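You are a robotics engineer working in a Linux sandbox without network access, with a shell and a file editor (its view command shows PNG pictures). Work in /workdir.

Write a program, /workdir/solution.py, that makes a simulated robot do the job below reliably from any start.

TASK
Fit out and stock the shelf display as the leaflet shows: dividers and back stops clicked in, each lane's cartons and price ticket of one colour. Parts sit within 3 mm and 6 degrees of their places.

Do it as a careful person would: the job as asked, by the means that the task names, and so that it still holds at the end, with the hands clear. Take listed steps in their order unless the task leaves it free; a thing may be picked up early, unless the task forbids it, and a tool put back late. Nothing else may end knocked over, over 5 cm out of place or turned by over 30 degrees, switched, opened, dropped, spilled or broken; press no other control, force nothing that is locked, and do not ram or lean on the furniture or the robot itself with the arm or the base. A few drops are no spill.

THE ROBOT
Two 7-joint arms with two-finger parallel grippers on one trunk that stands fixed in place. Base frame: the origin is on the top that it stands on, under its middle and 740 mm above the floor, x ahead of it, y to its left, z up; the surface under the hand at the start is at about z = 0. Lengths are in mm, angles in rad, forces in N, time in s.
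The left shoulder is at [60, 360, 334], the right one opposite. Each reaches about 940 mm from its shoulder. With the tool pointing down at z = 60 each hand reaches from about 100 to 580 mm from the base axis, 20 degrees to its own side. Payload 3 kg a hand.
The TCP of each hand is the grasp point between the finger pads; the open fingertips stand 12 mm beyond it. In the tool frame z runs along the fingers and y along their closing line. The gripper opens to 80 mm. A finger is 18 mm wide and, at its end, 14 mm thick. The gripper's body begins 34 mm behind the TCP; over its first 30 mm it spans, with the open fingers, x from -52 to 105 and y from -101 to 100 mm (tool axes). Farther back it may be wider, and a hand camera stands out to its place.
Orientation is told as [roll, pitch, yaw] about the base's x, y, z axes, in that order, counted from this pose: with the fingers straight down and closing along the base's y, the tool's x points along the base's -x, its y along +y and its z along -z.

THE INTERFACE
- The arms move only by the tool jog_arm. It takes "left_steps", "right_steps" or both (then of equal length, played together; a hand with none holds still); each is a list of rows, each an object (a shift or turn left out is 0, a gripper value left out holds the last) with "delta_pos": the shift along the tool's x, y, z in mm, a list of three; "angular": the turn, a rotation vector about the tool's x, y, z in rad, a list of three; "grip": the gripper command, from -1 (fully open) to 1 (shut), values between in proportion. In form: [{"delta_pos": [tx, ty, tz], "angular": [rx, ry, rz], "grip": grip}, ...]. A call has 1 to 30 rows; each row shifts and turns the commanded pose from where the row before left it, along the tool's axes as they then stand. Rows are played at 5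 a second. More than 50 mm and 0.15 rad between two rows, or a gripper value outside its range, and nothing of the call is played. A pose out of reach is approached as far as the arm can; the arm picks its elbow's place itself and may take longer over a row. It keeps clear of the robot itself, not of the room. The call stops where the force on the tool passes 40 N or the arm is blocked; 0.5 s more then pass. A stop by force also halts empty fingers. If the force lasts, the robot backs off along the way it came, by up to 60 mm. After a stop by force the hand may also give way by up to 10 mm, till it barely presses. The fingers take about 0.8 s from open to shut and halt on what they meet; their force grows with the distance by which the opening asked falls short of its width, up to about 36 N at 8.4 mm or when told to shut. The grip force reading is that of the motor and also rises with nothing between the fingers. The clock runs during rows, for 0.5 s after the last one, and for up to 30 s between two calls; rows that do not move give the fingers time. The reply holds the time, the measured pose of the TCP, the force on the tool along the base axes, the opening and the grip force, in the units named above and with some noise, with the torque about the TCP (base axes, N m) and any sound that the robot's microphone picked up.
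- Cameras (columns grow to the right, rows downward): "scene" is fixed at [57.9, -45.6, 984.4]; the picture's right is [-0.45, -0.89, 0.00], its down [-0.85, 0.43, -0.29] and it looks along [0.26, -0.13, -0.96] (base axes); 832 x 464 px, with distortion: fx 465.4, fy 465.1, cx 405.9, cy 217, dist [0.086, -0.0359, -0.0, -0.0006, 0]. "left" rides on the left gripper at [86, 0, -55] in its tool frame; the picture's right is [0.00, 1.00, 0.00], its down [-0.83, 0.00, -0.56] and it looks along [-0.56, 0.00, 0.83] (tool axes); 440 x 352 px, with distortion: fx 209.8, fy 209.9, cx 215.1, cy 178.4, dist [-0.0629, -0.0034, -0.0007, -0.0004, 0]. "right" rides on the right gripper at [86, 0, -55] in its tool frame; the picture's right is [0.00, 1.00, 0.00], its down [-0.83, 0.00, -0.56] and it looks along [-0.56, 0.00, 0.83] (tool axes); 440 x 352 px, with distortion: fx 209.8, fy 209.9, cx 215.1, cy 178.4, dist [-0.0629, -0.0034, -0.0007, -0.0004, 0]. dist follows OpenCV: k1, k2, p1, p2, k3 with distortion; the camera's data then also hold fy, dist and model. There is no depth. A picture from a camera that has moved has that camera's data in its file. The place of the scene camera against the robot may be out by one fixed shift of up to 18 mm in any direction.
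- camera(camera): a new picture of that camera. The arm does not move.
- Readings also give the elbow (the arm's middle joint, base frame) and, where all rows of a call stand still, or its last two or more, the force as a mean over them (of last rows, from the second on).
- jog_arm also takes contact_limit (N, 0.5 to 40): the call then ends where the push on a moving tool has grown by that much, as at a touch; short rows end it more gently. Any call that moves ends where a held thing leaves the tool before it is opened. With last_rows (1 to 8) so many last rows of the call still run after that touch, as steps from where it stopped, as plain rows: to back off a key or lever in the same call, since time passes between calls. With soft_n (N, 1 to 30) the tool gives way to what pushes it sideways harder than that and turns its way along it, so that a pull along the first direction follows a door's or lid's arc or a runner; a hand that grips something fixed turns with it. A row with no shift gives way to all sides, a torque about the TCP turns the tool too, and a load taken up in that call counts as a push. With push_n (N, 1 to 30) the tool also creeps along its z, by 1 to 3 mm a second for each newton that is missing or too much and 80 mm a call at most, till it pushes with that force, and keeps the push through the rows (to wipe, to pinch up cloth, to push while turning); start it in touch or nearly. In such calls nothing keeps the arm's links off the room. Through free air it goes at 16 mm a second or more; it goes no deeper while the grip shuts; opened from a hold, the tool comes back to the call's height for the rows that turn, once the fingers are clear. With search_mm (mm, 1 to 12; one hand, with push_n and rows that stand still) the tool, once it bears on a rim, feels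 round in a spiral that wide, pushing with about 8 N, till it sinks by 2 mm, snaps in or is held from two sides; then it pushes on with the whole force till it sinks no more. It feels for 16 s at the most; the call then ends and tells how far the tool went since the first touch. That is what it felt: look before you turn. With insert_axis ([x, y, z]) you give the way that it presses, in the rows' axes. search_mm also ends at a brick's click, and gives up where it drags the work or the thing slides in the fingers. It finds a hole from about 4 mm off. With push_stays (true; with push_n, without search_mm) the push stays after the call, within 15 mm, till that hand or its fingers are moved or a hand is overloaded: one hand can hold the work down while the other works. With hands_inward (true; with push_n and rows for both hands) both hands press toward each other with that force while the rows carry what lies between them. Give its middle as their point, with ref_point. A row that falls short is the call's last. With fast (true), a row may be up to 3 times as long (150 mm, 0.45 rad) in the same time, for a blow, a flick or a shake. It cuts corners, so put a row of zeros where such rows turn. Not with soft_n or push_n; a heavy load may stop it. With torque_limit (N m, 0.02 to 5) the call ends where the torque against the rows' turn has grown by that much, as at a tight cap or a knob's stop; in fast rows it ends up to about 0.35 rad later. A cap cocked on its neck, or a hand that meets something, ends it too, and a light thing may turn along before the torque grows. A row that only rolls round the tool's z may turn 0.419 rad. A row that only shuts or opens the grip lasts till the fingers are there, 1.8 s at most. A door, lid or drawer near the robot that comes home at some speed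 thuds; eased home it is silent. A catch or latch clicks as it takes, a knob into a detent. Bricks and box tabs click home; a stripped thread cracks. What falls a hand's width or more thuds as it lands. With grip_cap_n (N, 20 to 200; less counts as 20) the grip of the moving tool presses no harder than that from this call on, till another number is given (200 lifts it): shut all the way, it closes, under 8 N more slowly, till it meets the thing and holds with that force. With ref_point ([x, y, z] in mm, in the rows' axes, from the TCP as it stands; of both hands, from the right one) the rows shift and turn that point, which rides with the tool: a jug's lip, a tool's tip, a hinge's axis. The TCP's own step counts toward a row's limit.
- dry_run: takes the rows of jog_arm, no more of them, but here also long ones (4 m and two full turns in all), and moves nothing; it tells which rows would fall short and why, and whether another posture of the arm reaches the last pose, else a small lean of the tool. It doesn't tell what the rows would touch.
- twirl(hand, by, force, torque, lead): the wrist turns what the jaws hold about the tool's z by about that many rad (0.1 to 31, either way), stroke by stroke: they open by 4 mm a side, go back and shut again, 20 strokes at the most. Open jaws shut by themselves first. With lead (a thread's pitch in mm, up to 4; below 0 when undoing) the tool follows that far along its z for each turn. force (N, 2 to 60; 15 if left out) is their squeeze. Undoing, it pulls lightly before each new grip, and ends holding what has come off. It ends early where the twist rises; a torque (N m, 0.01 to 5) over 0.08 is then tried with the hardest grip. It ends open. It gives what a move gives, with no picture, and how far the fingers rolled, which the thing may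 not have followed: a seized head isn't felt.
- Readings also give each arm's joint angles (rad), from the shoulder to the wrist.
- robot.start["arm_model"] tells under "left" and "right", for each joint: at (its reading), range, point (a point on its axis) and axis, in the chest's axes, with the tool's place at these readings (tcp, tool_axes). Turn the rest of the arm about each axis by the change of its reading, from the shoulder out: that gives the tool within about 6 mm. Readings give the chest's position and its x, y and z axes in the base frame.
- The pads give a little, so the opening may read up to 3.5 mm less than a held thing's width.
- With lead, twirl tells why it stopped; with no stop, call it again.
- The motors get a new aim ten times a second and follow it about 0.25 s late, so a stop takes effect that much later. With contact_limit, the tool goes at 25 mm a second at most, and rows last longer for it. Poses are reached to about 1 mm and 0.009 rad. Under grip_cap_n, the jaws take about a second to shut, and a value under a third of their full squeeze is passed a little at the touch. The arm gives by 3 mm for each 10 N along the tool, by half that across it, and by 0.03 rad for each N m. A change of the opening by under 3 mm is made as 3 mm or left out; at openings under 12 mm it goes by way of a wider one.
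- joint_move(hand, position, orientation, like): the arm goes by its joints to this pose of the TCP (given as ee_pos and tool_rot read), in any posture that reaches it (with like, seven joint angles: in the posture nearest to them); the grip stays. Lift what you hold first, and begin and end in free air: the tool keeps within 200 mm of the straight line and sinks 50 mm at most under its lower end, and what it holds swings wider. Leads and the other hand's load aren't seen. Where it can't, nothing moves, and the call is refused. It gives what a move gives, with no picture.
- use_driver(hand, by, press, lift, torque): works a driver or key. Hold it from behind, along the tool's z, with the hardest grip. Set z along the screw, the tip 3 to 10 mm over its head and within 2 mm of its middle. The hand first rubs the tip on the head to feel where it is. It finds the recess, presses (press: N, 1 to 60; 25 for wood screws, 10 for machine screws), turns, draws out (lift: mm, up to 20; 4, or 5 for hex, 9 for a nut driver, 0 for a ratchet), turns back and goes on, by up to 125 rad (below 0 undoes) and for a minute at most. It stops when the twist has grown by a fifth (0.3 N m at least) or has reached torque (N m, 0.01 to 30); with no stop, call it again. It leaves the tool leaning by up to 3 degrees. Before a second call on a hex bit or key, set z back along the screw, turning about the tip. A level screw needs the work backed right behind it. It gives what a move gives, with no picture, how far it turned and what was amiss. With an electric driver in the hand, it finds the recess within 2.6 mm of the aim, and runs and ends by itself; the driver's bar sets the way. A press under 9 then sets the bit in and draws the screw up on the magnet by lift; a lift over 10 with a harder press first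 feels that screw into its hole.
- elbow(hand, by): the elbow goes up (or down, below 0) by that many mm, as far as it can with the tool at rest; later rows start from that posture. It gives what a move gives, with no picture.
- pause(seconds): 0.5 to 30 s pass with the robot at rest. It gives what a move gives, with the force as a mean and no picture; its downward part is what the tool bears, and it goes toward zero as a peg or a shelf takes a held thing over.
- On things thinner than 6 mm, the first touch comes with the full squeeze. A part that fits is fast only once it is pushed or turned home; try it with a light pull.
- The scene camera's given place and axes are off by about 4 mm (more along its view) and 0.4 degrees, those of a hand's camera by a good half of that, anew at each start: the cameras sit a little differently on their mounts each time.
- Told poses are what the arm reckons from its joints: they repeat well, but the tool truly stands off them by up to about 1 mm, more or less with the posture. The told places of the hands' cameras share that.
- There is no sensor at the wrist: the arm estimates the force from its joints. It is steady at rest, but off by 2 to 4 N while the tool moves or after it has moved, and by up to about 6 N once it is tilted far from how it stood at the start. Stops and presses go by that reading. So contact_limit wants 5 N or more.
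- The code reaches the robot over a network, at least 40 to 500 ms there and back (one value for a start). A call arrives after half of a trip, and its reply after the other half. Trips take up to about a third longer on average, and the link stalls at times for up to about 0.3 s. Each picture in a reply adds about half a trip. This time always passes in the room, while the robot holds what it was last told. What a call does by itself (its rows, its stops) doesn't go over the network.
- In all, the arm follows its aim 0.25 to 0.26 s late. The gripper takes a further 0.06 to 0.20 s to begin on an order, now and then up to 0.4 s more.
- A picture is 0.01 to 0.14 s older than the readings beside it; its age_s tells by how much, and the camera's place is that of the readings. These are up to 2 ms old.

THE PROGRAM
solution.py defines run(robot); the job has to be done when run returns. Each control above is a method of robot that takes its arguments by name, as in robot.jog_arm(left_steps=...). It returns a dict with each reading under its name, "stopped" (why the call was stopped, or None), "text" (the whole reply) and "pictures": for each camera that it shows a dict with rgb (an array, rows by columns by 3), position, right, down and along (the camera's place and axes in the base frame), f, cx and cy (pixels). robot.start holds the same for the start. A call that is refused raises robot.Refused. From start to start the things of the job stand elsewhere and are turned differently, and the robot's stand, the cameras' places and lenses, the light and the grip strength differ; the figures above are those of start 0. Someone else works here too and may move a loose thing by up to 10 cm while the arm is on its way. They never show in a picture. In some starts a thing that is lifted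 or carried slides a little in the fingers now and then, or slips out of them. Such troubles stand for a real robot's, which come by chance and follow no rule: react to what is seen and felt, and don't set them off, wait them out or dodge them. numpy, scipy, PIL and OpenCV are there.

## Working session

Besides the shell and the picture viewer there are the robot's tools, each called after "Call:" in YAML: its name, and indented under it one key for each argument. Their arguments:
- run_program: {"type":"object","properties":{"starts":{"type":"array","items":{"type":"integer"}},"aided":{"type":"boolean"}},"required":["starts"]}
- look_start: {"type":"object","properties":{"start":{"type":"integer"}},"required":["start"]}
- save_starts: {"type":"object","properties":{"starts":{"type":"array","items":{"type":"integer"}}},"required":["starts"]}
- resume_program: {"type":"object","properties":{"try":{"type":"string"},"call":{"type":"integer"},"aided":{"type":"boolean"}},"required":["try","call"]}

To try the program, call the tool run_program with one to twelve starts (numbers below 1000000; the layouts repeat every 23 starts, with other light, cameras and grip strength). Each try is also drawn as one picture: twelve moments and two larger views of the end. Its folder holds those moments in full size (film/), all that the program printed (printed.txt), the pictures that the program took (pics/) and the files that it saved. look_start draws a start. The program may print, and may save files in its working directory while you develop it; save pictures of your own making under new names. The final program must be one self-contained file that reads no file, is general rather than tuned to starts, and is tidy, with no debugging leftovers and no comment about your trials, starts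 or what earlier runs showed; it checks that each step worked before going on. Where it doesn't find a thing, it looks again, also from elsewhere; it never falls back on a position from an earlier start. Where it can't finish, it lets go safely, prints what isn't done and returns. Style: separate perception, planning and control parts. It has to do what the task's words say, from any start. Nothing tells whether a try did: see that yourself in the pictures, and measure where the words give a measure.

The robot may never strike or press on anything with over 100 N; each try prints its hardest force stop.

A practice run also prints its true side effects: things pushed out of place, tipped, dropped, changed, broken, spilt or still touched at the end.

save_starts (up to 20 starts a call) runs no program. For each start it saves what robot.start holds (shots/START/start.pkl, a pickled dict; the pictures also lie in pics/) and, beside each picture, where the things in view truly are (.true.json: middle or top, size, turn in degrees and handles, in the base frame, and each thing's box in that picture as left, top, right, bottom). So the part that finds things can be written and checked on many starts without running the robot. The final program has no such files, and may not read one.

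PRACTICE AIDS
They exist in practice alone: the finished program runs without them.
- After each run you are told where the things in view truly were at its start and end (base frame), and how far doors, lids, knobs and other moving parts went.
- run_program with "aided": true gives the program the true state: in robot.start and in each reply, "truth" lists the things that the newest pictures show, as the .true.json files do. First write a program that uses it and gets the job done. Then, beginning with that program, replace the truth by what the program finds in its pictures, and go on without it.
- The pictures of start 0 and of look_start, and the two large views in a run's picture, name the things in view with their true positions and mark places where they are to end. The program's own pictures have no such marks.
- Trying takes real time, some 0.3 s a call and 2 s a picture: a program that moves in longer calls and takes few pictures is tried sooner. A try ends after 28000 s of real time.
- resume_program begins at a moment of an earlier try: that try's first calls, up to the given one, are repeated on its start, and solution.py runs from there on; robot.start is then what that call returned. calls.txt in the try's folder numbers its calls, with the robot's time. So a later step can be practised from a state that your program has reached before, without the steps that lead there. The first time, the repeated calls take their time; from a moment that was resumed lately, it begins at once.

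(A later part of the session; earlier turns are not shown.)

```bash
cd /workdir && grep -H -E "SETBACK.*slipped" runs/02[0-5]*/trace.txt | cut -c1-130; cat dev/feas.py; sed -n 1,60p src/b_robot.py | grep -n -E "PAD_POINTS|FINGER|PALM|def |FULL_OPEN"; grep -n -E "^def |^class |    def |^[A-Z_]+ =" src/a_geometry.py src/b_robot.py src/c_edges.py src/f_motion.py | cut -d: -f3- | cut -c1-150
```

```text
runs/021_start2/trace.txt: 655 1164.0 SETBACK the orange carton slipped out of the fingers
runs/021_start5/trace.txt: 562 1133.9 SETBACK the orange carton slipped out of the fingers
runs/021_start5/trace.txt: 701 1388.3 SETBACK the orange carton slipped out of the fingers
runs/022_start2/trace.txt: 171  307.9 SETBACK the back stop slipped out of the fingers
runs/022_start2/trace.txt: 622 1062.4 SETBACK the blue carton slipped out of the fingers
runs/022_start2/trace.txt: 997 1739.7 SETBACK the header slipped out of the fingers
runs/022_start8/trace.txt: 216  389.3 SETBACK the back stop slipped out of the fingers
runs/025_start12/trace.txt:  40   99.6 SETBACK the divider slipped out of the fingers
runs/025_start12/trace.txt: 699 1498.1 SETBACK the blue carton slipped out of the fingers
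runs/025_start12/trace.txt: 762 1616.5 SETBACK the orange carton slipped out of the fingers
runs/025_start15/trace.txt: 574 1102.9 SETBACK the blue carton slipped out of the fingers
runs/025_start8/trace.txt: 376  667.8 SETBACK the fence slipped out of the fingers
runs/025_start8/trace.txt: 652 1142.7 SETBACK the orange carton slipped out of the fingers
exec(open('/workdir/dev/load.py').read())
def lean(a): return round(float(np.degrees(np.arccos(min(1,-a.tools[-1][2,2])))))
def fl(a): return ('F' if abs(a.joints[0][4])>1.7 else '')+('*' if len(a.tools)>2 else '')+('_' if a.height<100 else '')+(f"<{lean(a)}" if lean(a) else '')
def desc(c): return c.source.part.kind.name[0]+f"{c.take.cost+c.leave.cost+c.take.grasp.cost:.0f}"+c.take.hand[0]+(c.leave.hand[0] if c.handover else '')+fl(c.take)+'/'+fl(c.leave)
def do(c):
    p=c.source.part; p.pose=c.target.where; p.seat=c.target.seat
if __name__=='__main__':
  for n in ([int(a) for a in sys.argv[2:]] or list(range(23)))[int(sys.argv[1])::2]:
    W=layout(n); out=[]; t=time.time(); N=0
    for k,step in enumerate(STEPS):
        while d:=next_drag(W):
            if not d.slide: out.append('[clear '+desc(d)+']'); do(d); continue
            d=(d,d.slide); b=d[0].source.board; T=W.boards[b]; out.append(f"DRAG{k} {b.name} {crampedness(W,b,T):.0f}>{crampedness(W,b,d[1][-1]):.0f} {(d[1][-1]-T)[:2,3].round()} {np.degrees(apart(T,d[1][-1])[1]):.0f}"); W.move(b,d[1][-1])
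        for _ in range(12):
            seats=[s for s in step if not any(p.seat is s for p in W.parts)]
            if not seats: break
            c=next_carry(W,seats)
            if not c and (d:=next_drag(W,True)) and d.slide:
                b=d.source.board; out.append(f"STUCKDRAG {b.name} {(d.slide[-1]-W.boards[b])[:2,3].round()}"); W.move(b,d.slide[-1]); continue
            if not c:
                out.append('FAIL '+seats[0].kind.name+str([s.pose[0,3] for s in seats])); W=filled(W,seats); break
            if not c.target.seat: out.append('['+desc(c)+']')
            elif c.cost>5.5: out.append(desc(c))
            do(c); N+=1
    print(n,f'{time.time()-t:.0f}s N{N}',' '.join(out),flush=True)
16:FULL_OPENING = 80.0
17:FINGER_REACH = 12.0
42:PALM = Boxes.spanning((-23, 23, -103, 103, -50, -34), (-31, 31, -103, 103, -112, -50), (-53, -30, -19, 19, -81, -43),
47:FINGER = ((9, 0, 14.5, (9, 12)), (9, 0, 15.8, (4.5, 9)), (9, 0, 17.5, (-3, 4.5)), (9.5, 6, 19.3, (-9, -3)),
49:PAD_POINTS = grid_of(np.arange(-8.5, 9), [0.0], np.arange(-2.5, 12))  # one to a square mm
52:def finger_boxes(opening):
55:                            for half, near, far, span in FINGER])
58:def hand_boxes(opening):
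59:    return PALM + finger_boxes(opening)
TOOL_DOWN = np.diag([-1.0, 1.0, -1.0])
def _plane_turn(angle, i, j):
def rot_x(angle):
def rot_y(angle):
def rot_z(angle):
def rot_of(vector):
def rotvec_of(turn):
def axial(turn):
def pose(place=(0, 0, 0), turn=None):
def flat_pose(x, y, yaw, z=0.0):
def inverse(a):
def shifted(a, shift):
def apply(a, points):
def yaw_of(a):
def is_upright(a):
def wrap(angle):
def unit(vector):
def apart(a, b):
def between(a, b, share):
def spaced(poses, step):
def grid_of(*values):
CORNER_SIGNS = np.array(list(itertools.product((-1.0, 1.0), repeat=3)))
class Boxes:
    def __init__(self, middle=(), half=(), axes=None):
    def spanning(*spans):
    def joined(sets):
    def __len__(self):
    def __add__(self, other):
    def __getitem__(self, which):
    def at(self, where):
    def grown(self, by):
    def corners(self):
    def skin(self, step):
    def distance(self, points):
    def gap(self, other):
    def blocks(self, eye, points, slack=0.5):
HANDS = ("left", "right")
SHOULDER = {"left": np.array([60.0, 360.0, 334.0]), "right": np.array([60.0, -360.0, 334.0])}
JOINT_SIGN = {"left": np.array([-1.0, 1, -1, 1, -1, 1, -1]), "right": np.ones(7)}
MIRROR = {"left": np.array([1.0, -1, 1]), "right": np.ones(3)}
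JOINT_LOW = np.array([-2.862, -1.728, -2.862, 0.105, -2.862, -0.576, -3.648])
JOINT_HIGH = np.array([2.862, 1.728, 2.862, 3.037, 2.862, 2.7, 2.077])
UPPER_ARM = np.array([82.5, 0.0, 316.0])
FOREARM = np.array([-82.5, 0.0, 384.0])
WRIST_TO_TCP = np.array([-88.0, 0.0, 207.0])
FULL_OPENING = 80.0
FINGER_REACH = 12.0
LINK_SPHERES = [
SPHERE_LINK = np.concatenate([[link] * len(spheres) for link, spheres in enumerate(LINK_SPHERES)])
SPHERES = np.concatenate(LINK_SPHERES).astype(float)
HAND_LINK = 7
TRUNK = (Boxes.spanning((-70, 80, -45, 45, 0, 110))
FOOT_ROOM = Boxes.joined(Boxes.spanning((-103, 103, -20, 20, 0, 150)).at(flat_pose(*SHOULDER[hand][:2], k * np.pi / 8))
PALM = Boxes.spanning((-23, 23, -103, 103, -50, -34), (-31, 31, -103, 103, -112, -50), (-53, -30, -19, 19, -81, -43),
FINGER = ((9, 0, 14.5, (9, 12)), (9, 0, 15.8, (4.5, 9)), (9, 0, 17.5, (-3, 4.5)), (9.5, 6, 19.3, (-9, -3)),
PAD_POINTS = grid_of(np.arange(-8.5, 9), [0.0], np.arange(-2.5, 12))  # one to a square mm
def finger_boxes(opening):
def hand_boxes(opening):
def link_frames(hand, joints):
def tool_pose(hand, joints):
def sphere_places(hand, joints, load=None):
def postures(hand, tool, count=72, margin=0.06):
def limit_margin(joints):
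def jacobian(hand, frames):
def follow(hand, joints, tool, rounds=6):
CUE = {"dark": (-0.33, -0.34, -0.33, 0), "light": (0.33, 0.34, 0.33, 0), "grey": (-1.0, 0.0, 1.0, 0),
PROFILE_STEP = 0.5
PALM_SLOPE = 0.71  # in a hand's picture the palm begins this many focal lengths below the centre
class Edges:
    def __init__(self, point, along, first, second, cue, crease):
    def line(a, b, first, second, cue, step=2.5, crease=False, inset=1.0):
    def prism(profile, half_width, cue, step=2.5):
    def joined(sets):
    def __len__(self):
    def __add__(self, other):
    def __getitem__(self, which):
    def at(self, where):
def ramp(value, low, high):
WOOD = np.array([0.19, -0.30])
COLOURS = {
class View:
    def __init__(self, picture, hand=None, opening=FULL_OPENING, joints=None):
    def eye(self):
    def pixels(self, points):
    def at_height(self, pixels, z):
    def paint(self, image, outline, value=1.0, origin=(0, 0)):
    def mount_at(self, mount):
    def without(self, boxes):
    def shows(self, points, others=None, border=3):
    def share(self, colour):
    def votes(self, colour):
    def share_at(self, colour, points):
def sampled(image, pixels, how=cv2.INTER_LINEAR):
class Traces:
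    def __init__(self, view, edges, others=None, reach=6.0):
    def __len__(self):
    def nearest(self, spread):
    def merit(self, offsets):
    def matched(self, tolerance=1.0):
    def sensitivity(self, pivot):
def robust_weights(offset, strength, spread):
def moved(where, change, pivot=None):
FLAT_MOVES = np.eye(6)[[0, 1, 5]]
LEVEL_MOVES = np.eye(6)[[0, 1, 5, 2]]
ALL_MOVES = np.eye(6)[[0, 1, 5, 2, 3, 4]]
class Fit:
def fit(edges, body, guess, views, doubt, moves=FLAT_MOVES, others=Boxes(), pivot=None):
    def traced(reach):
PARKED = np.array([0.0, -0.9, 0.0, 2.0, 0.0, 1.2, 0.0])
JOINT_SWEEP = np.array([800.0, 800, 550, 600, 280, 280, 130])
WALL_PLAY = np.array([0, 0, 40, 40, 40, 12, 12, 0])  # for each link; the robot may put its elbow elsewhere than asked
SELF_PAIRS = ((0, 5), (0, 6), (0, 7), (1, 5), (1, 6), (1, 7), (2, 5), (2, 6), (2, 7), (3, 7))
class Space:
    def __init__(self, hand, obstacles, other_joints, load=None):
    def clearance(self, joints, near_work=False):
    def line_is_free(self, a, b, margins):
    def way(self, start, goal, rng, margin=25.0):
        def free(a, b):
    def _shortened(chain, free):
    def _grow_trees(start, goal, free, rng):
        def nearest(tree, q):
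        def trail(tree, k):
    def rated_postures(self, tools, near_work=False, margin=8.0, start=None):
def spheres_round(boxes):
def other_hand(hand):
def posture_cost(hand, joints):
def camera_pose(eye, heading, tilt):
def cameras_round(point, distance, heading):
```

```bash
cd /workdir && cat > /tmp/e.py <<'EOF'
exec(open('dev/sub.py').read())
sub('g_grasps.py',
'''        held = (kind.boxes.distance(apply(tool, PAD_POINTS + (width / 2 - 0.5) * Y)).min(1) < 0).sum()
''','''        pads = [apply(tool, PAD_POINTS + side * (width / 2 - 0.5) * Y) for side in (-1, 1)]
        held = min((kind.boxes.distance(pad).min(1) < 0).sum() for pad in pads)
''',
'''            + pinches(kind, Y, 34, [(x, 0, 64) for x in (-15, 15)], leans, 0.7)
            + [grasp for skew in both_ways(0.3, 0.6) for grasp in
               pinches(kind, Y, 34, [(x, 0, 58) for x in (-8, 0, 8)], both_ways(30, 50, 60), 3.0, skew=skew, firm=False)]
            + [grasp for skew in both_ways(np.arctan2(50, 34)) for grasp in
               pinches(kind, Y, 34, [(0, 0, 56)], both_ways(15, 30, 45, 60), 3.0, skew=skew, firm=False)])
''','''            + pinches(kind, Y, 34, [(x, 0, 64) for x in (-15, 15)], leans, 0.7))
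''',
'''@dataclass
class Access:''','''def rough_grasps(part):
    """Grasps that go by how a part happens to lie; they serve to get it out of a tight spot."""
    kind, down, found = part.kind, -part.pose[2, :3], []
    corners = kind.boxes.corners().reshape(-1, 3) - kind.middle
    for axis, width in zip(np.eye(3), kind.size):
        if width < FULL_OPENING - 10 and abs(axis @ down) < 0.4:
            toward = unit(down - (axis @ down) * axis)
            across = np.cross(axis, toward)
            top, bottom, reach = (corners @ toward).min(), (corners @ toward).max(), (corners @ across).max()
            depths = {min(top + depth, bottom - floor - TIP_ROOM) for depth in (6, 11, 17, 26) for floor in (0, BOARD)}
            for share in both_ways(0, 0.4, 0.8):
                tips = [kind.middle + depth * toward + share * reach * across for depth in depths]
                found += pinches(kind, axis, width, tips, both_ways(0, 20, 40, 55), 1 + abs(share), toward, firm=False)
    return found + (skew_grasps(kind) if kind is CARTON and is_upright(part.pose) else [])


@functools.cache
def skew_grasps(kind):
    """Grasps of a standing block that turn it square between the pads, or hold it by two opposite corners."""
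    skews = [(X, 50, both_ways(0.17, 0.35)), (Y, 34, both_ways(0.17, 0.35, 0.52, 0.7, np.arctan2(50, 34)))]
    return [grasp for axis, width, turns in skews for skew in turns for lean in both_ways(15, 30, 45, 60)
            for depth in (0, 8) for grasp in
            pinches(kind, axis, width, [z * Z + depth * np.sign(lean) * np.cross(Z, axis) for z in (50, 58)], [lean],
                    2.5 + abs(skew), skew=skew, firm=False)]


@dataclass
class Access:''',
'''NUDGE = 1.2''','''TIP_ROOM = 0.7  # between the fingertips and what a flat part lies on
NUDGE = 1.2''',
'''for when it lies on either face; the fingertips stay 0.7 mm over the bench."""
    depth = kind.size @ normal / 2 - 0.7''','''for when it lies on either face."""
    depth = kind.size @ normal / 2 - TIP_ROOM''',
'''        if palm_room > 2:
''','''        if palm_room > 2:
            tool = tool if grasp.firm else shifted(tool, Z)
''')
sub('g_routes.py',
'''def best_carry(place, source, targets, limit=np.inf, backward=False):
    """The cheapest carry to any of the targets. A part that lies may go from hand to hand, which sets it upright."""
    grasps = [grasp for grasp in GRASPS[source.part.kind] if (source.where @ grasp.tool)[2, 2] < -0.45]
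''','''def best_carry(place, source, targets, limit=np.inf, backward=False, more=()):
    """The cheapest carry to any of the targets. A part that lies may go from hand to hand, which sets it upright."""
    grasps = [grasp for grasp in (*GRASPS[source.part.kind], *more) if (source.where @ grasp.tool)[2, 2] < -0.45]
''',
'''    """Spots on the bench for a part that rests on one of its faces."""
    rest = shifted(rest, -apply(rest, part.kind.middle) * (1, 1, 0))
''','''    """Spots on the bench for a part that is tilted as in the pose `rest`."""
    rest = shifted(rest, -np.append(apply(rest, part.kind.middle)[:2], part.kind.boxes.at(rest).corners()[..., 2].min()))
''',
'''            for yaw in np.arange(0, 2 * np.pi / len(part.kind.likenesses), np.pi / 4)]''',
'''            for yaw in np.arange(0, 2 * np.pi / (len(part.kind.likenesses) if is_upright(rest) else 1), np.pi / 4)]''')
sub('g_tasks.py',
'''    """The next carry toward filling the seats: for the first seat that can be served, with the handiest part."""
    for seat in seats:
''','''    """The next carry toward filling the seats: for the first seat that can be served, with the handiest part.

    What has fallen onto the base is taken off it first."""
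    for part in place.riders(BASE):
        if not is_upright(part.pose) and (carry := carry_away(place, part)):
            return carry
    for seat in seats:
''',
'''def carry_away(place, part, points):
    """A carry that puts a part down on the bench, well away from these points."""
    spots = bench_stations(place, part, part.kind.rest_of(part.pose), 4, points)
    return best_carry(place, Station(place, part, part.pose), spots)
''','''def carry_away(place, part, points=()):
    """A carry that puts a part down in the open as it is, well away from these points."""
    source, spots = Station(place, part, part.pose), bench_stations(place, part, part.pose, 4, points)
    return (best_carry(place, source, spots, 8.0) or best_carry(place, source, spots, more=rough_grasps(part))
            if part.moves < MOST_MOVES else None)


def rescue(place, seats):
    """A carry that gets a needed part out of a spot from which it has no way to its seat."""
    needed = (part for seat in seats for part in place.candidates(seat)
              if any(best_access(end, False) for end in seat_stations(place, part, seat)))
    return next((carry for part in dict.fromkeys(needed) if (carry := carry_away(place, part, [part.middle()]))), None)
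''',
'''                   and other.kind in (CARTON, STOP) and distance(other) < 190), key=distance)''',
'''                   and other.is_loose() and distance(other) < 190), key=distance)''',
'''    loose = [part for part in place.parts if part.kind in (CARTON, STOP) and not place.board_under(part.middle())]''',
'''    loose = [part for part in place.parts if not place.board_under(part.middle())]''',
'''WORTH_A_DRAG = 15.0
''','''WORTH_A_DRAG = 15.0
MOST_MOVES = 8  # of one part, before it is no longer moved just to get it into the open
''')
sub('e_workplace.py',
'''  # for each hand and grasp
''','''  # for each hand and grasp
    moves: int = 0
''',
'''        return apply(self.pose, self.kind.middle)

''','''        return apply(self.pose, self.kind.middle)

    def is_loose(self):
        """Whether it is neither in its seat nor in a clip."""
        return not self.seat and (self.kind in (CARTON, STOP) or not is_upright(self.pose))

''')
sub('g_tasks.py','''if other is not part and not other.seat
                   and other.is_loose() and distance(other) < 190), key=distance)''','''if other is not part and other.is_loose() and distance(other) < 190),
                  key=distance)''')
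sub('k_handler.py',
'''        self.place.parts.remove(part)
''','''        self.place.parts.remove(part)
        part.moves += 1
''',
'''        views = [self.arms.look(hand)]
        goal = locate(views, 5.0) @ access.grasp.tool
        self._check_surroundings(views[0], station.where)
        if np.any(np.array(apart(goal, access.tools[-1])) > (4.0, 0.08)):
            raise Setback(f"the {part.name} needs another grasp")
        upper, lower''','''        goal = look_for_goal(5.0, (4.0, 0.08))
        upper, lower''',
'''        views.append(self.arms.look(hand))
        goal = locate(views, 3.0) @ access.grasp.tool
        self._check_surroundings(views[1], station.where)
''','''        goal = look_for_goal(3.0, (6.0, 0.12))
''',
'''        hand, part = access.hand, station.part
''','''        def look_for_goal(doubt, leeway):
            views.append(self.arms.look(hand))
            tool = locate(views, doubt) @ access.grasp.tool
            self._check_surroundings(views[-1], station.where)
            if np.any(np.array(apart(tool, access.tools[-1])) > leeway):
                raise Setback(f"the {part.name} needs another grasp")
            return tool

        hand, part, views = access.hand, station.part, []
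''')
sub('l_job.py',
'''or next_drag(place, is_stuck=True)
''','''or next_drag(place, is_stuck=True) or rescue(place, seats)
''')
EOF
python3 /tmp/e.py && cat > /tmp/t.py <<'EOF'
exec(open('/workdir/dev/load.py').read())
print({k.name:len(g) for k,g in GRASPS.items()})
for run,a,b in (((25,8),655,670),((25,12),762,775),((25,12),700,712),((25,15),575,590)):
    R=Run(run); cs=R.calls(a,b)
    print(run,cs,[l[:150] for l in R.trace if 'CHANGED' in l and a<=int(l.split()[0])<=b+10])
EOF
python3 /tmp/t.py
```

```text
{'divider': 58, 'back stop': 102, 'fence': 144, 'carton': 264, 'ticket': 198, 'header': 8, "header's slot": 2, "stop's seat": 2, 'front slots': 2, "tray's clip": 4}
(25, 8) [659, 663, 665] [' 659 1154.8   CHANGED orange carton [ 110.2 -176.7   17.   106.8   90. ]  | true [-0.5  0.1 -0. ] dyaw 0 tilt 90/90']
(25, 12) [764, 766, 770] [' 770 1633.5   CHANGED orange carton [ 443.  -207.1   17.   133.9   90. ]  | true [-1.9  1.4  4. ] dyaw 1 tilt 90/90']
(25, 12) [706, 712] [' 706 1510.5   CHANGED blue carton [ 129.8 -464.     0.    73.7    0. ]  | true [ 0.2 -1.   0. ] dyaw 0 tilt 0/0']
(25, 15) [577, 579, 582, 586, 588] [' 582 1118.0   CHANGED blue carton [ 446.5 -516.8    0.   129.7    0. ]  | true [ 0.5 -0.2  0. ] dyaw 0 tilt 0/0']
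```

```bash
cd /workdir && cat > /tmp/t.py <<'EOF'
exec(open('/workdir/dev/load.py').read())
ims=[]
for run,cs,xy,yaw in (((25,8),[659,663,665],(110,-177),0),((25,12),[764,766,770],(443,-207),0)):
    R=Run(run); W=R.place(9999 if run[1]==12 else 9999)
    V=[R.view(c) for c in cs]
    f=find_loose(V,CARTON,'orange',CARTON.rests,W.floor_at,Boxes())
    T=min(f,key=lambda e:np.linalg.norm(apply(e[1],CARTON.middle)[:2]-xy))[1]
    print(P(T),[round(print_lead([v],CARTON,'orange',T,Boxes()),3) for v in V],print_lead(V,CARTON,'orange',T,Boxes()))
    for v in V:
        c=v.pixels(apply(T,CARTON.middle)); im=draw(v,sc=3,crop=(c[0]-50,c[0]+50,c[1]-50,c[1]+50))
        t=(v.pixels(apply(T,(0,0,80)))-c)*3
        cv2.circle(im,(int(150-t[0]),int(150-t[1])),4,(0,255,0),-1); ims.append(im)
save(ims,3)
EOF
python3 /tmp/t.py
```

```text
[ 110.4 -176.4   17.   106.9   90. ] [np.float64(0.218), np.float64(0.027), np.float64(-0.202)] -0.024231352687627262
[ 443.  -207.1   17.   133.9   90. ] [np.float64(0.174), np.float64(0.144), np.float64(0.241)] 0.27129612970795025
```

View /tmp/v.png

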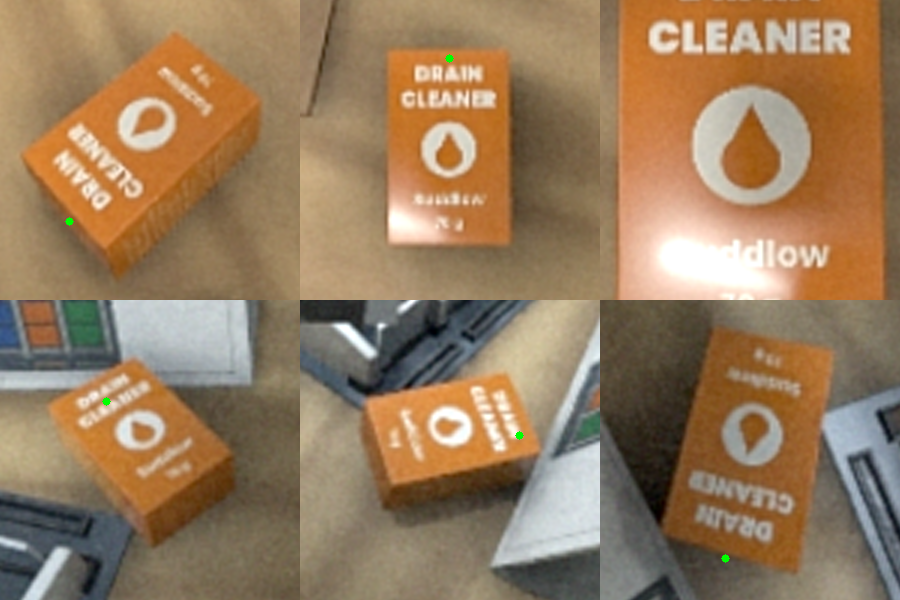

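```bash
cd /workdir && cat > /tmp/pl.py <<'EOF'
def print_lead2(views, kind, colour, where, others, K=9):
    width, depth, height = kind.size
    levels = np.arange(1.5, height - 1)
    face = grid_of(np.arange(2.5 - width / 2, width / 2 - 2), [0.0], levels)
    heading = (levels >= kind.heading[0]) & (levels <= kind.heading[1])
    total, weight = 0.0, 50.0
    for view, side in itertools.product(views, (-1, 1)):
        points = apply(where, face + side * depth / 2 * Y)
        ray = view.eye - points.mean(0)
        facing = side * where[:3, 1] @ unit(ray)
        if facing > 0.25:
            seen = view.shows(points, others).reshape(-1, len(levels))
            purity = np.log(sampled(view.smooth, view.pixels(points)) + 12) @ CUE[colour][:3]
            ink = cv2.morphologyEx(purity.reshape(seen.shape).astype(np.float32), cv2.MORPH_BLACKHAT, np.ones((K, K)))
            counted = (seen & seen[:, ::-1] & heading) * min(facing * view.focal[0] / np.linalg.norm(ray), 1.0) ** 2
            total, weight = total + ((ink - ink[:, ::-1]) * counted).sum(), weight + counted.sum()
    return total / weight
EOF
cat > /tmp/t.py <<'EOF'
exec(open('/workdir/dev/load.py').read()); exec(open('/tmp/pl.py').read())
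for run,cs,xy,yaw in (((25,8),[659,663,665],(110,-177),0),((25,12),[764,766,770],(443,-207),0)):
    R=Run(run); W=R.place(9999)
    V=[R.view(c) for c in cs]
    f=find_loose(V,CARTON,'orange',CARTON.rests,W.floor_at,Boxes())
    T=min(f,key=lambda e:np.linalg.norm(apply(e[1],CARTON.middle)[:2]-xy))[1]
    for K in (5,7,9,13): print(K,[round(float(print_lead2([v],CARTON,'orange',T,Boxes(),K)),3) for v in V])
import collections
res=collections.defaultdict(list)
for n in (6,9,11,17,18,22,7):
    R=Run((25,n))
    for k in sorted(R.st)[:16:2]:
        W=R.place(k); cs=R.calls(k,k+25)[:1]
        for c in cs:
            v=R.view(c)
            for p in W.parts:
                if p.kind in (CARTON,TICKET) and not p.seat:
                    o=W.things([p])
                    for K in (5,7,9,13):
                        l=print_lead2([v],p.kind,p.colour,p.pose,o,K)
                        if l: res[p.kind.name,K].append(l)
                    l=print_lead([v],p.kind,p.colour,p.pose,o)
                    if l: res[p.kind.name,'old'].append(l)
for k,v in sorted(res.items(),key=str): print(k,len(v),np.percentile(v,[1,5,10,25,50,75]).round(3).tolist(),(np.array(v)<0).mean().round(2))
EOF
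python3 /tmp/t.py
```

```text
5 [0.021, 0.029, 0.152]
7 [0.079, 0.104, 0.325]
9 [0.198, 0.244, 0.412]
13 [0.249, 0.319, 0.369]
5 [-0.001, 0.005, 0.015]
7 [0.005, 0.023, 0.059]
9 [0.031, 0.072, 0.165]
13 [0.047, 0.095, 0.233]
('carton', 'old') 103 [-0.024, -0.019, -0.01, 0.001, 0.014, 0.035] 0.24
('carton', 13) 104 [-0.004, -0.001, 0.002, 0.008, 0.029, 0.069] 0.06
('carton', 5) 104 [-0.001, -0.0, 0.0, 0.002, 0.005, 0.012] 0.06
('carton', 7) 104 [-0.001, -0.0, 0.001, 0.003, 0.012, 0.03] 0.06
('carton', 9) 104 [-0.001, 0.0, 0.001, 0.005, 0.02, 0.054] 0.05
('ticket', 'old') 73 [-0.017, -0.015, -0.007, -0.004, 0.001, 0.006] 0.45
('ticket', 13) 79 [-0.011, -0.006, -0.005, -0.003, -0.001, 0.0] 0.73
('ticket', 5) 79 [-0.002, -0.002, -0.001, -0.001, -0.0, 0.0] 0.57
('ticket', 7) 79 [-0.006, -0.004, -0.003, -0.001, -0.0, 0.0] 0.71
('ticket', 9) 79 [-0.011, -0.007, -0.005, -0.002, -0.0, 0.0] 0.71
```

```bash
cd /workdir && cat > /tmp/t.py <<'EOF'
exec(open('/workdir/dev/load.py').read())
ims=[]
for n in (6,9,11):
    R=Run((25,n))
    ls=[l for l in R.trace if 'held' in l]
    ks=[int(l.split()[0]) for l in R.trace if 'CARRY' in l and 'ticket' in l]
    for k in ks[:3]:
        c=[int(l.split()[0]) for l in ls if int(l.split()[0])>k][0]
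        v=R.view(c); W=R.place(k)
        line=[l for l in R.trace if 'CARRY' in l and int(l.split()[0])==k][0]
        t=[t for t in v.truth if 'ticket' in t['name']]; t=min(t,key=lambda t:np.linalg.norm(np.array(t['centre'])-v.tool[:3,3]))
        T=truepose(t,TICKET); side=np.sign((v.eye-T[:3,3])@T[:3,1])
        g=grid_of(np.arange(-26,26,.2)*-side,[side*1.5],np.arange(32,-2,-.2))
        px=v.pixels(apply(T,g)).reshape(260,170,2).astype(np.float32)
        ims.append(np.ascontiguousarray(cv2.remap(v.rgb.astype(np.uint8),px[...,0],px[...,1],cv2.INTER_CUBIC).transpose(1,0,2)))
save(ims,3)
EOF
python3 /tmp/t.py
```

```text
(no output)
```

View /tmp/v.png

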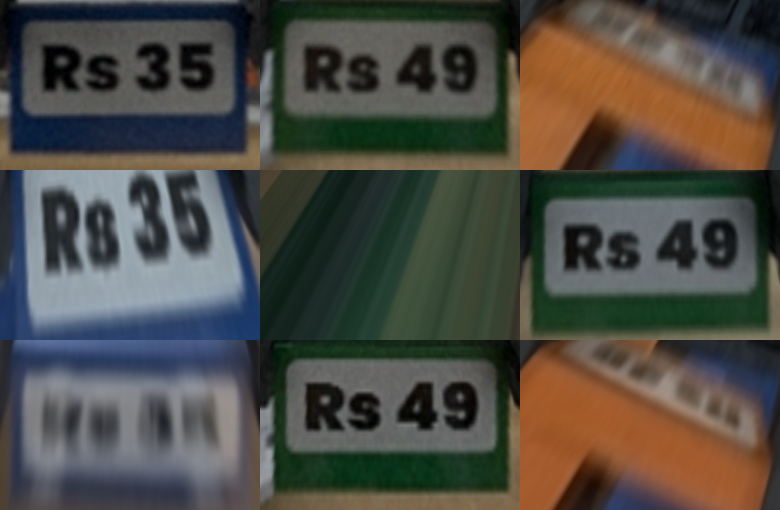

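```bash
cd /workdir && cat > /tmp/t.py <<'EOF'
exec(open('/workdir/dev/load.py').read()); exec(open('/tmp/pl.py').read())
for run,cs,xy,yaw in (((25,8),[659,663,665],(110,-177),0),((25,12),[764,766,770],(443,-207),0)):
    R=Run(run); W=R.place(9999)
    V=[R.view(c) for c in cs]
    f=find_loose(V,CARTON,'orange',CARTON.rests,W.floor_at,Boxes())
    T=min(f,key=lambda e:np.linalg.norm(apply(e[1],CARTON.middle)[:2]-xy))[1]
    for K in (17,23): print(K,[round(float(print_lead2([v],CARTON,'orange',T,Boxes(),K)),3) for v in V])
import collections
res=collections.defaultdict(list)
for n in (6,9,11,17,18,22,7):
    R=Run((25,n))
    for k in sorted(R.st)[:16:2]:
        W=R.place(k); cs=R.calls(k,k+25)[:1]
        for c in cs:
            v=R.view(c)
            for p in W.parts:
                if p.kind in (CARTON,TICKET) and not p.seat:
                    o=W.things([p])
                    for K in (17,23):
                        l=print_lead2([v],p.kind,p.colour,p.pose,o,K)
                        if l: res[p.kind.name,K].append(l)
for k,v in sorted(res.items(),key=str): print(k,len(v),np.percentile(v,[1,5,10,25,50,75]).round(3).tolist(),(np.array(v)<0).mean().round(2))
EOF
python3 /tmp/t.py; sed -n '/^COLOURS/,/^def sampled/p' src/c_edges.py
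```

```text
17 [0.247, 0.32, 0.301]
23 [0.303, 0.35, 0.22]
17 [0.028, 0.092, 0.236]
23 [0.127, 0.197, 0.239]
('carton', 17) 104 [-0.005, -0.0, 0.003, 0.012, 0.032, 0.062] 0.06
('carton', 23) 104 [-0.001, 0.004, 0.009, 0.032, 0.076, 0.125] 0.02
('ticket', 17) 79 [-0.006, -0.004, -0.003, -0.001, 0.0, 0.003] 0.42
('ticket', 23) 79 [-0.008, -0.006, -0.005, -0.001, 0.001, 0.005] 0.37
COLOURS = {
    "wood": lambda u, v, light: ramp(np.hypot(u - WOOD[0], v - WOOD[1]), 0.2, 0.12),
    "blue": lambda u, v, light: ramp(v + 0.3 * u, 0.08, 0.22) * ramp(u + 0.25 * v, 0.14, 0.04),
    "purple": lambda u, v, light: ramp(v + u, 0.25, 0.45) * ramp(u, -0.02, 0.08) * ramp(v, 0.05, 0.2),
    "green": lambda u, v, light: ramp(u, 0.1, -0.12) * ramp(v, -0.1, -0.22) * ramp(v + u, -0.85, -0.7) ** (u > -0.2),
    "yellow": lambda u, v, light: ramp(v, -0.65, -0.95) * ramp(u, -0.2, -0.05) * ramp(u, 0.36, 0.26),
    "orange": lambda u, v, light: ramp(u, 0.28, 0.39) * ramp(v, -0.28, -0.4),
    "grey": lambda u, v, light: ramp(np.hypot(u + 0.06, v - 0.06), 0.3, 0.2),
    "white": lambda u, v, light: ramp(np.hypot(u, v), 0.22, 0.12) * ramp(light, 0.6, 0.95),
}


class View:
    """A hand camera's picture, with the camera's pose and how the robot stood."""

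    def __init__(self, picture, hand=None, opening=FULL_OPENING, joints=None):
        self.rgb = np.ascontiguousarray(picture["rgb"])
        self.smooth = cv2.GaussianBlur(self.rgb.astype(np.float32), (0, 0), 0.6)
        left, _, right = np.linalg.svd(np.array([picture["right"], picture["down"], picture["along"]], float).T)
        self.camera = pose(picture["position"], left @ right)
        self.focal = np.array([picture["f"], picture.get("fy", picture["f"])], float)
        self.centre = np.array([picture["cx"], picture["cy"]], float)
        self.lens = np.array(picture.get("dist", np.zeros(5)), float)
        self.hand, self.opening, self.joints, self.tool = hand, opening, joints, None
        self.depth = np.full(self.rgb.shape[:2], np.inf, np.float32)
        self._tints, self._shares, self._votes = None, {}, {}

    @property
    def eye(self):
        return self.camera[:3, 3]

    def pixels(self, points):
        """Where points appear; those behind the camera or far outside its field land outside the picture."""
        local = (np.asarray(points, float) - self.eye) @ self.camera[:3, :3]
        flat = local[..., :2] / np.maximum(local[..., 2:], 1.0)
        x, y = flat[..., 0], flat[..., 1]
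        r2 = np.minimum(x * x + y * y, 2.2)
        k1, k2, p1, p2, k3 = self.lens
        tangential = np.stack([2 * p1 * x * y + p2 * (r2 + 2 * x * x), p1 * (r2 + 2 * y * y) + 2 * p2 * x * y], -1)
        radial = 1 + k1 * r2 + k2 * r2 ** 2 + k3 * r2 ** 3
        return (flat * radial[..., None] + tangential * (r2 < 2.2)[..., None]) * self.focal + self.centre

    def at_height(self, pixels, z):
        """The points at height z that the pixels show."""
        pixels = np.asarray(pixels, float)
        flat = cv2.undistortPointsIter(((pixels - self.centre) / self.focal).reshape(-1, 1, 2), np.eye(3), self.lens,
                                       None, None, (cv2.TERM_CRITERIA_COUNT, 20, 0)).reshape(pixels.shape)
        rays = np.concatenate([flat, np.ones(flat.shape[:-1] + (1,))], -1) @ self.camera[:3, :3].T
        return self.eye + rays * (z - self.eye[2]) / np.minimum(rays[..., 2:], -1e-3)

    def paint(self, image, outline, value=1.0, origin=(0, 0)):
        """Fills the convex hull of some points in an image whose first pixel is the picture's `origin`."""
        corners = np.clip(self.pixels(outline) - origin, -3000, 3000)
        hull = cv2.convexHull(np.round(corners * 8).astype(np.int32))
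        cv2.fillConvexPoly(image, hull, float(value), cv2.LINE_8, 3)

    def mount_at(self, mount):
        """Sets the camera on its tool, and notes how far it sees before the robot is in its way."""
        self.camera = self.tool @ mount
        shapes = list(finger_boxes(self.opening).grown(0.7).at(self.tool).corners())
        circle = rot_z(np.arange(12) * np.pi / 6)[:, :, 0]
        for hand in HANDS:
            beyond = SPHERE_LINK < (HAND_LINK - 1 if hand == self.hand else HAND_LINK + 1)
            for middle, radius in zip(sphere_places(hand, self.joints[hand])[beyond], SPHERES[beyond, 3]):
                across = np.linalg.svd((middle - self.eye)[None])[2][[1, 2, 0]]
                shapes.append(middle + 1.1 * radius * circle @ across)
        self.depth[:] = np.inf
        for distance, shape in sorted(((np.linalg.norm(s.mean(0) - self.eye), s) for s in shapes), key=lambda e: -e[0]):
            if ((shape - self.eye) @ self.camera[:3, 2]).min() > 5:
                self.paint(self.depth, shape, distance)
        self.depth[int(self.centre[1] + PALM_SLOPE * self.focal[1]):] = 0

    def without(self, boxes):
        """The same view with these boxes blanked out."""
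        blanked = copy.copy(self)
        blanked.depth = self.depth.copy()
        for outline in boxes.corners():
            if ((outline - self.eye) @ self.camera[:3, 2]).min() > 5:
                self.paint(blanked.depth, outline, 0.0)
        return blanked

    def shows(self, points, others=None, border=3):
        """Which points lie in the picture, hidden neither by the robot nor by the other boxes."""
        pixels = self.pixels(points)
        seen = ((pixels > border) & (pixels < np.array(self.rgb.shape[1::-1]) - 1 - border)).all(-1)
        seen &= (points - self.eye) @ self.camera[:3, 2] > 15
        column, row = np.round(pixels[seen]).astype(int).T
        seen[seen] = np.linalg.norm(points[seen] - self.eye, axis=-1) < self.depth[row, column]
        if others is not None:
            seen[seen] = ~others.blocks(self.eye, points[seen])
        return seen

    def share(self, colour):
        """For each pixel how well it fits a colour, once the picture is balanced on the bench's wood."""
        if self._tints is None:
            log = np.log(self.smooth + 6)
            tint, light = log[..., ::2] - log[..., 1:2], self.smooth[..., 1]
            some, wood = tint[::3, ::3], WOOD
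            for _ in range(3):
                near = np.linalg.norm(some - wood, axis=-1) < 0.15
                wood = (some[near].sum(0) + 300 * WOOD) / (near.sum() + 300)
            tint = tint + (WOOD - wood).astype(np.float32)
            self._tints = tint[..., 0], tint[..., 1], light / np.median(np.append(light[::3, ::3][near], 90))
        if colour not in self._shares:
            self._shares[colour] = COLOURS[colour](*self._tints).astype(np.float32)
        return self._shares[colour]

    def votes(self, colour):
        """For each pixel: 1 for the colour and for print within it, -1 for the bench, little for the rest."""
        if colour not in self._votes:
            share, wood = cv2.morphologyEx(self.share(colour), cv2.MORPH_CLOSE, np.ones((5, 5))), self.share("wood")
            outlines, _ = cv2.findContours((share > 0.5).astype(np.uint8), cv2.RETR_EXTERNAL, cv2.CHAIN_APPROX_SIMPLE)
            share = np.maximum(share, cv2.drawContours(np.zeros_like(share), outlines, -1, 1.0, -1) * (1 - wood))
            self._votes[colour] = share - (1 - share) * (0.25 + 0.75 * wood)
        return self._votes[colour] * np.isinf(self.depth)

    def share_at(self, colour, points):
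        return sampled(self.share(colour), self.pixels(points))


def sampled(image, pixels, how=cv2.INTER_LINEAR):
```

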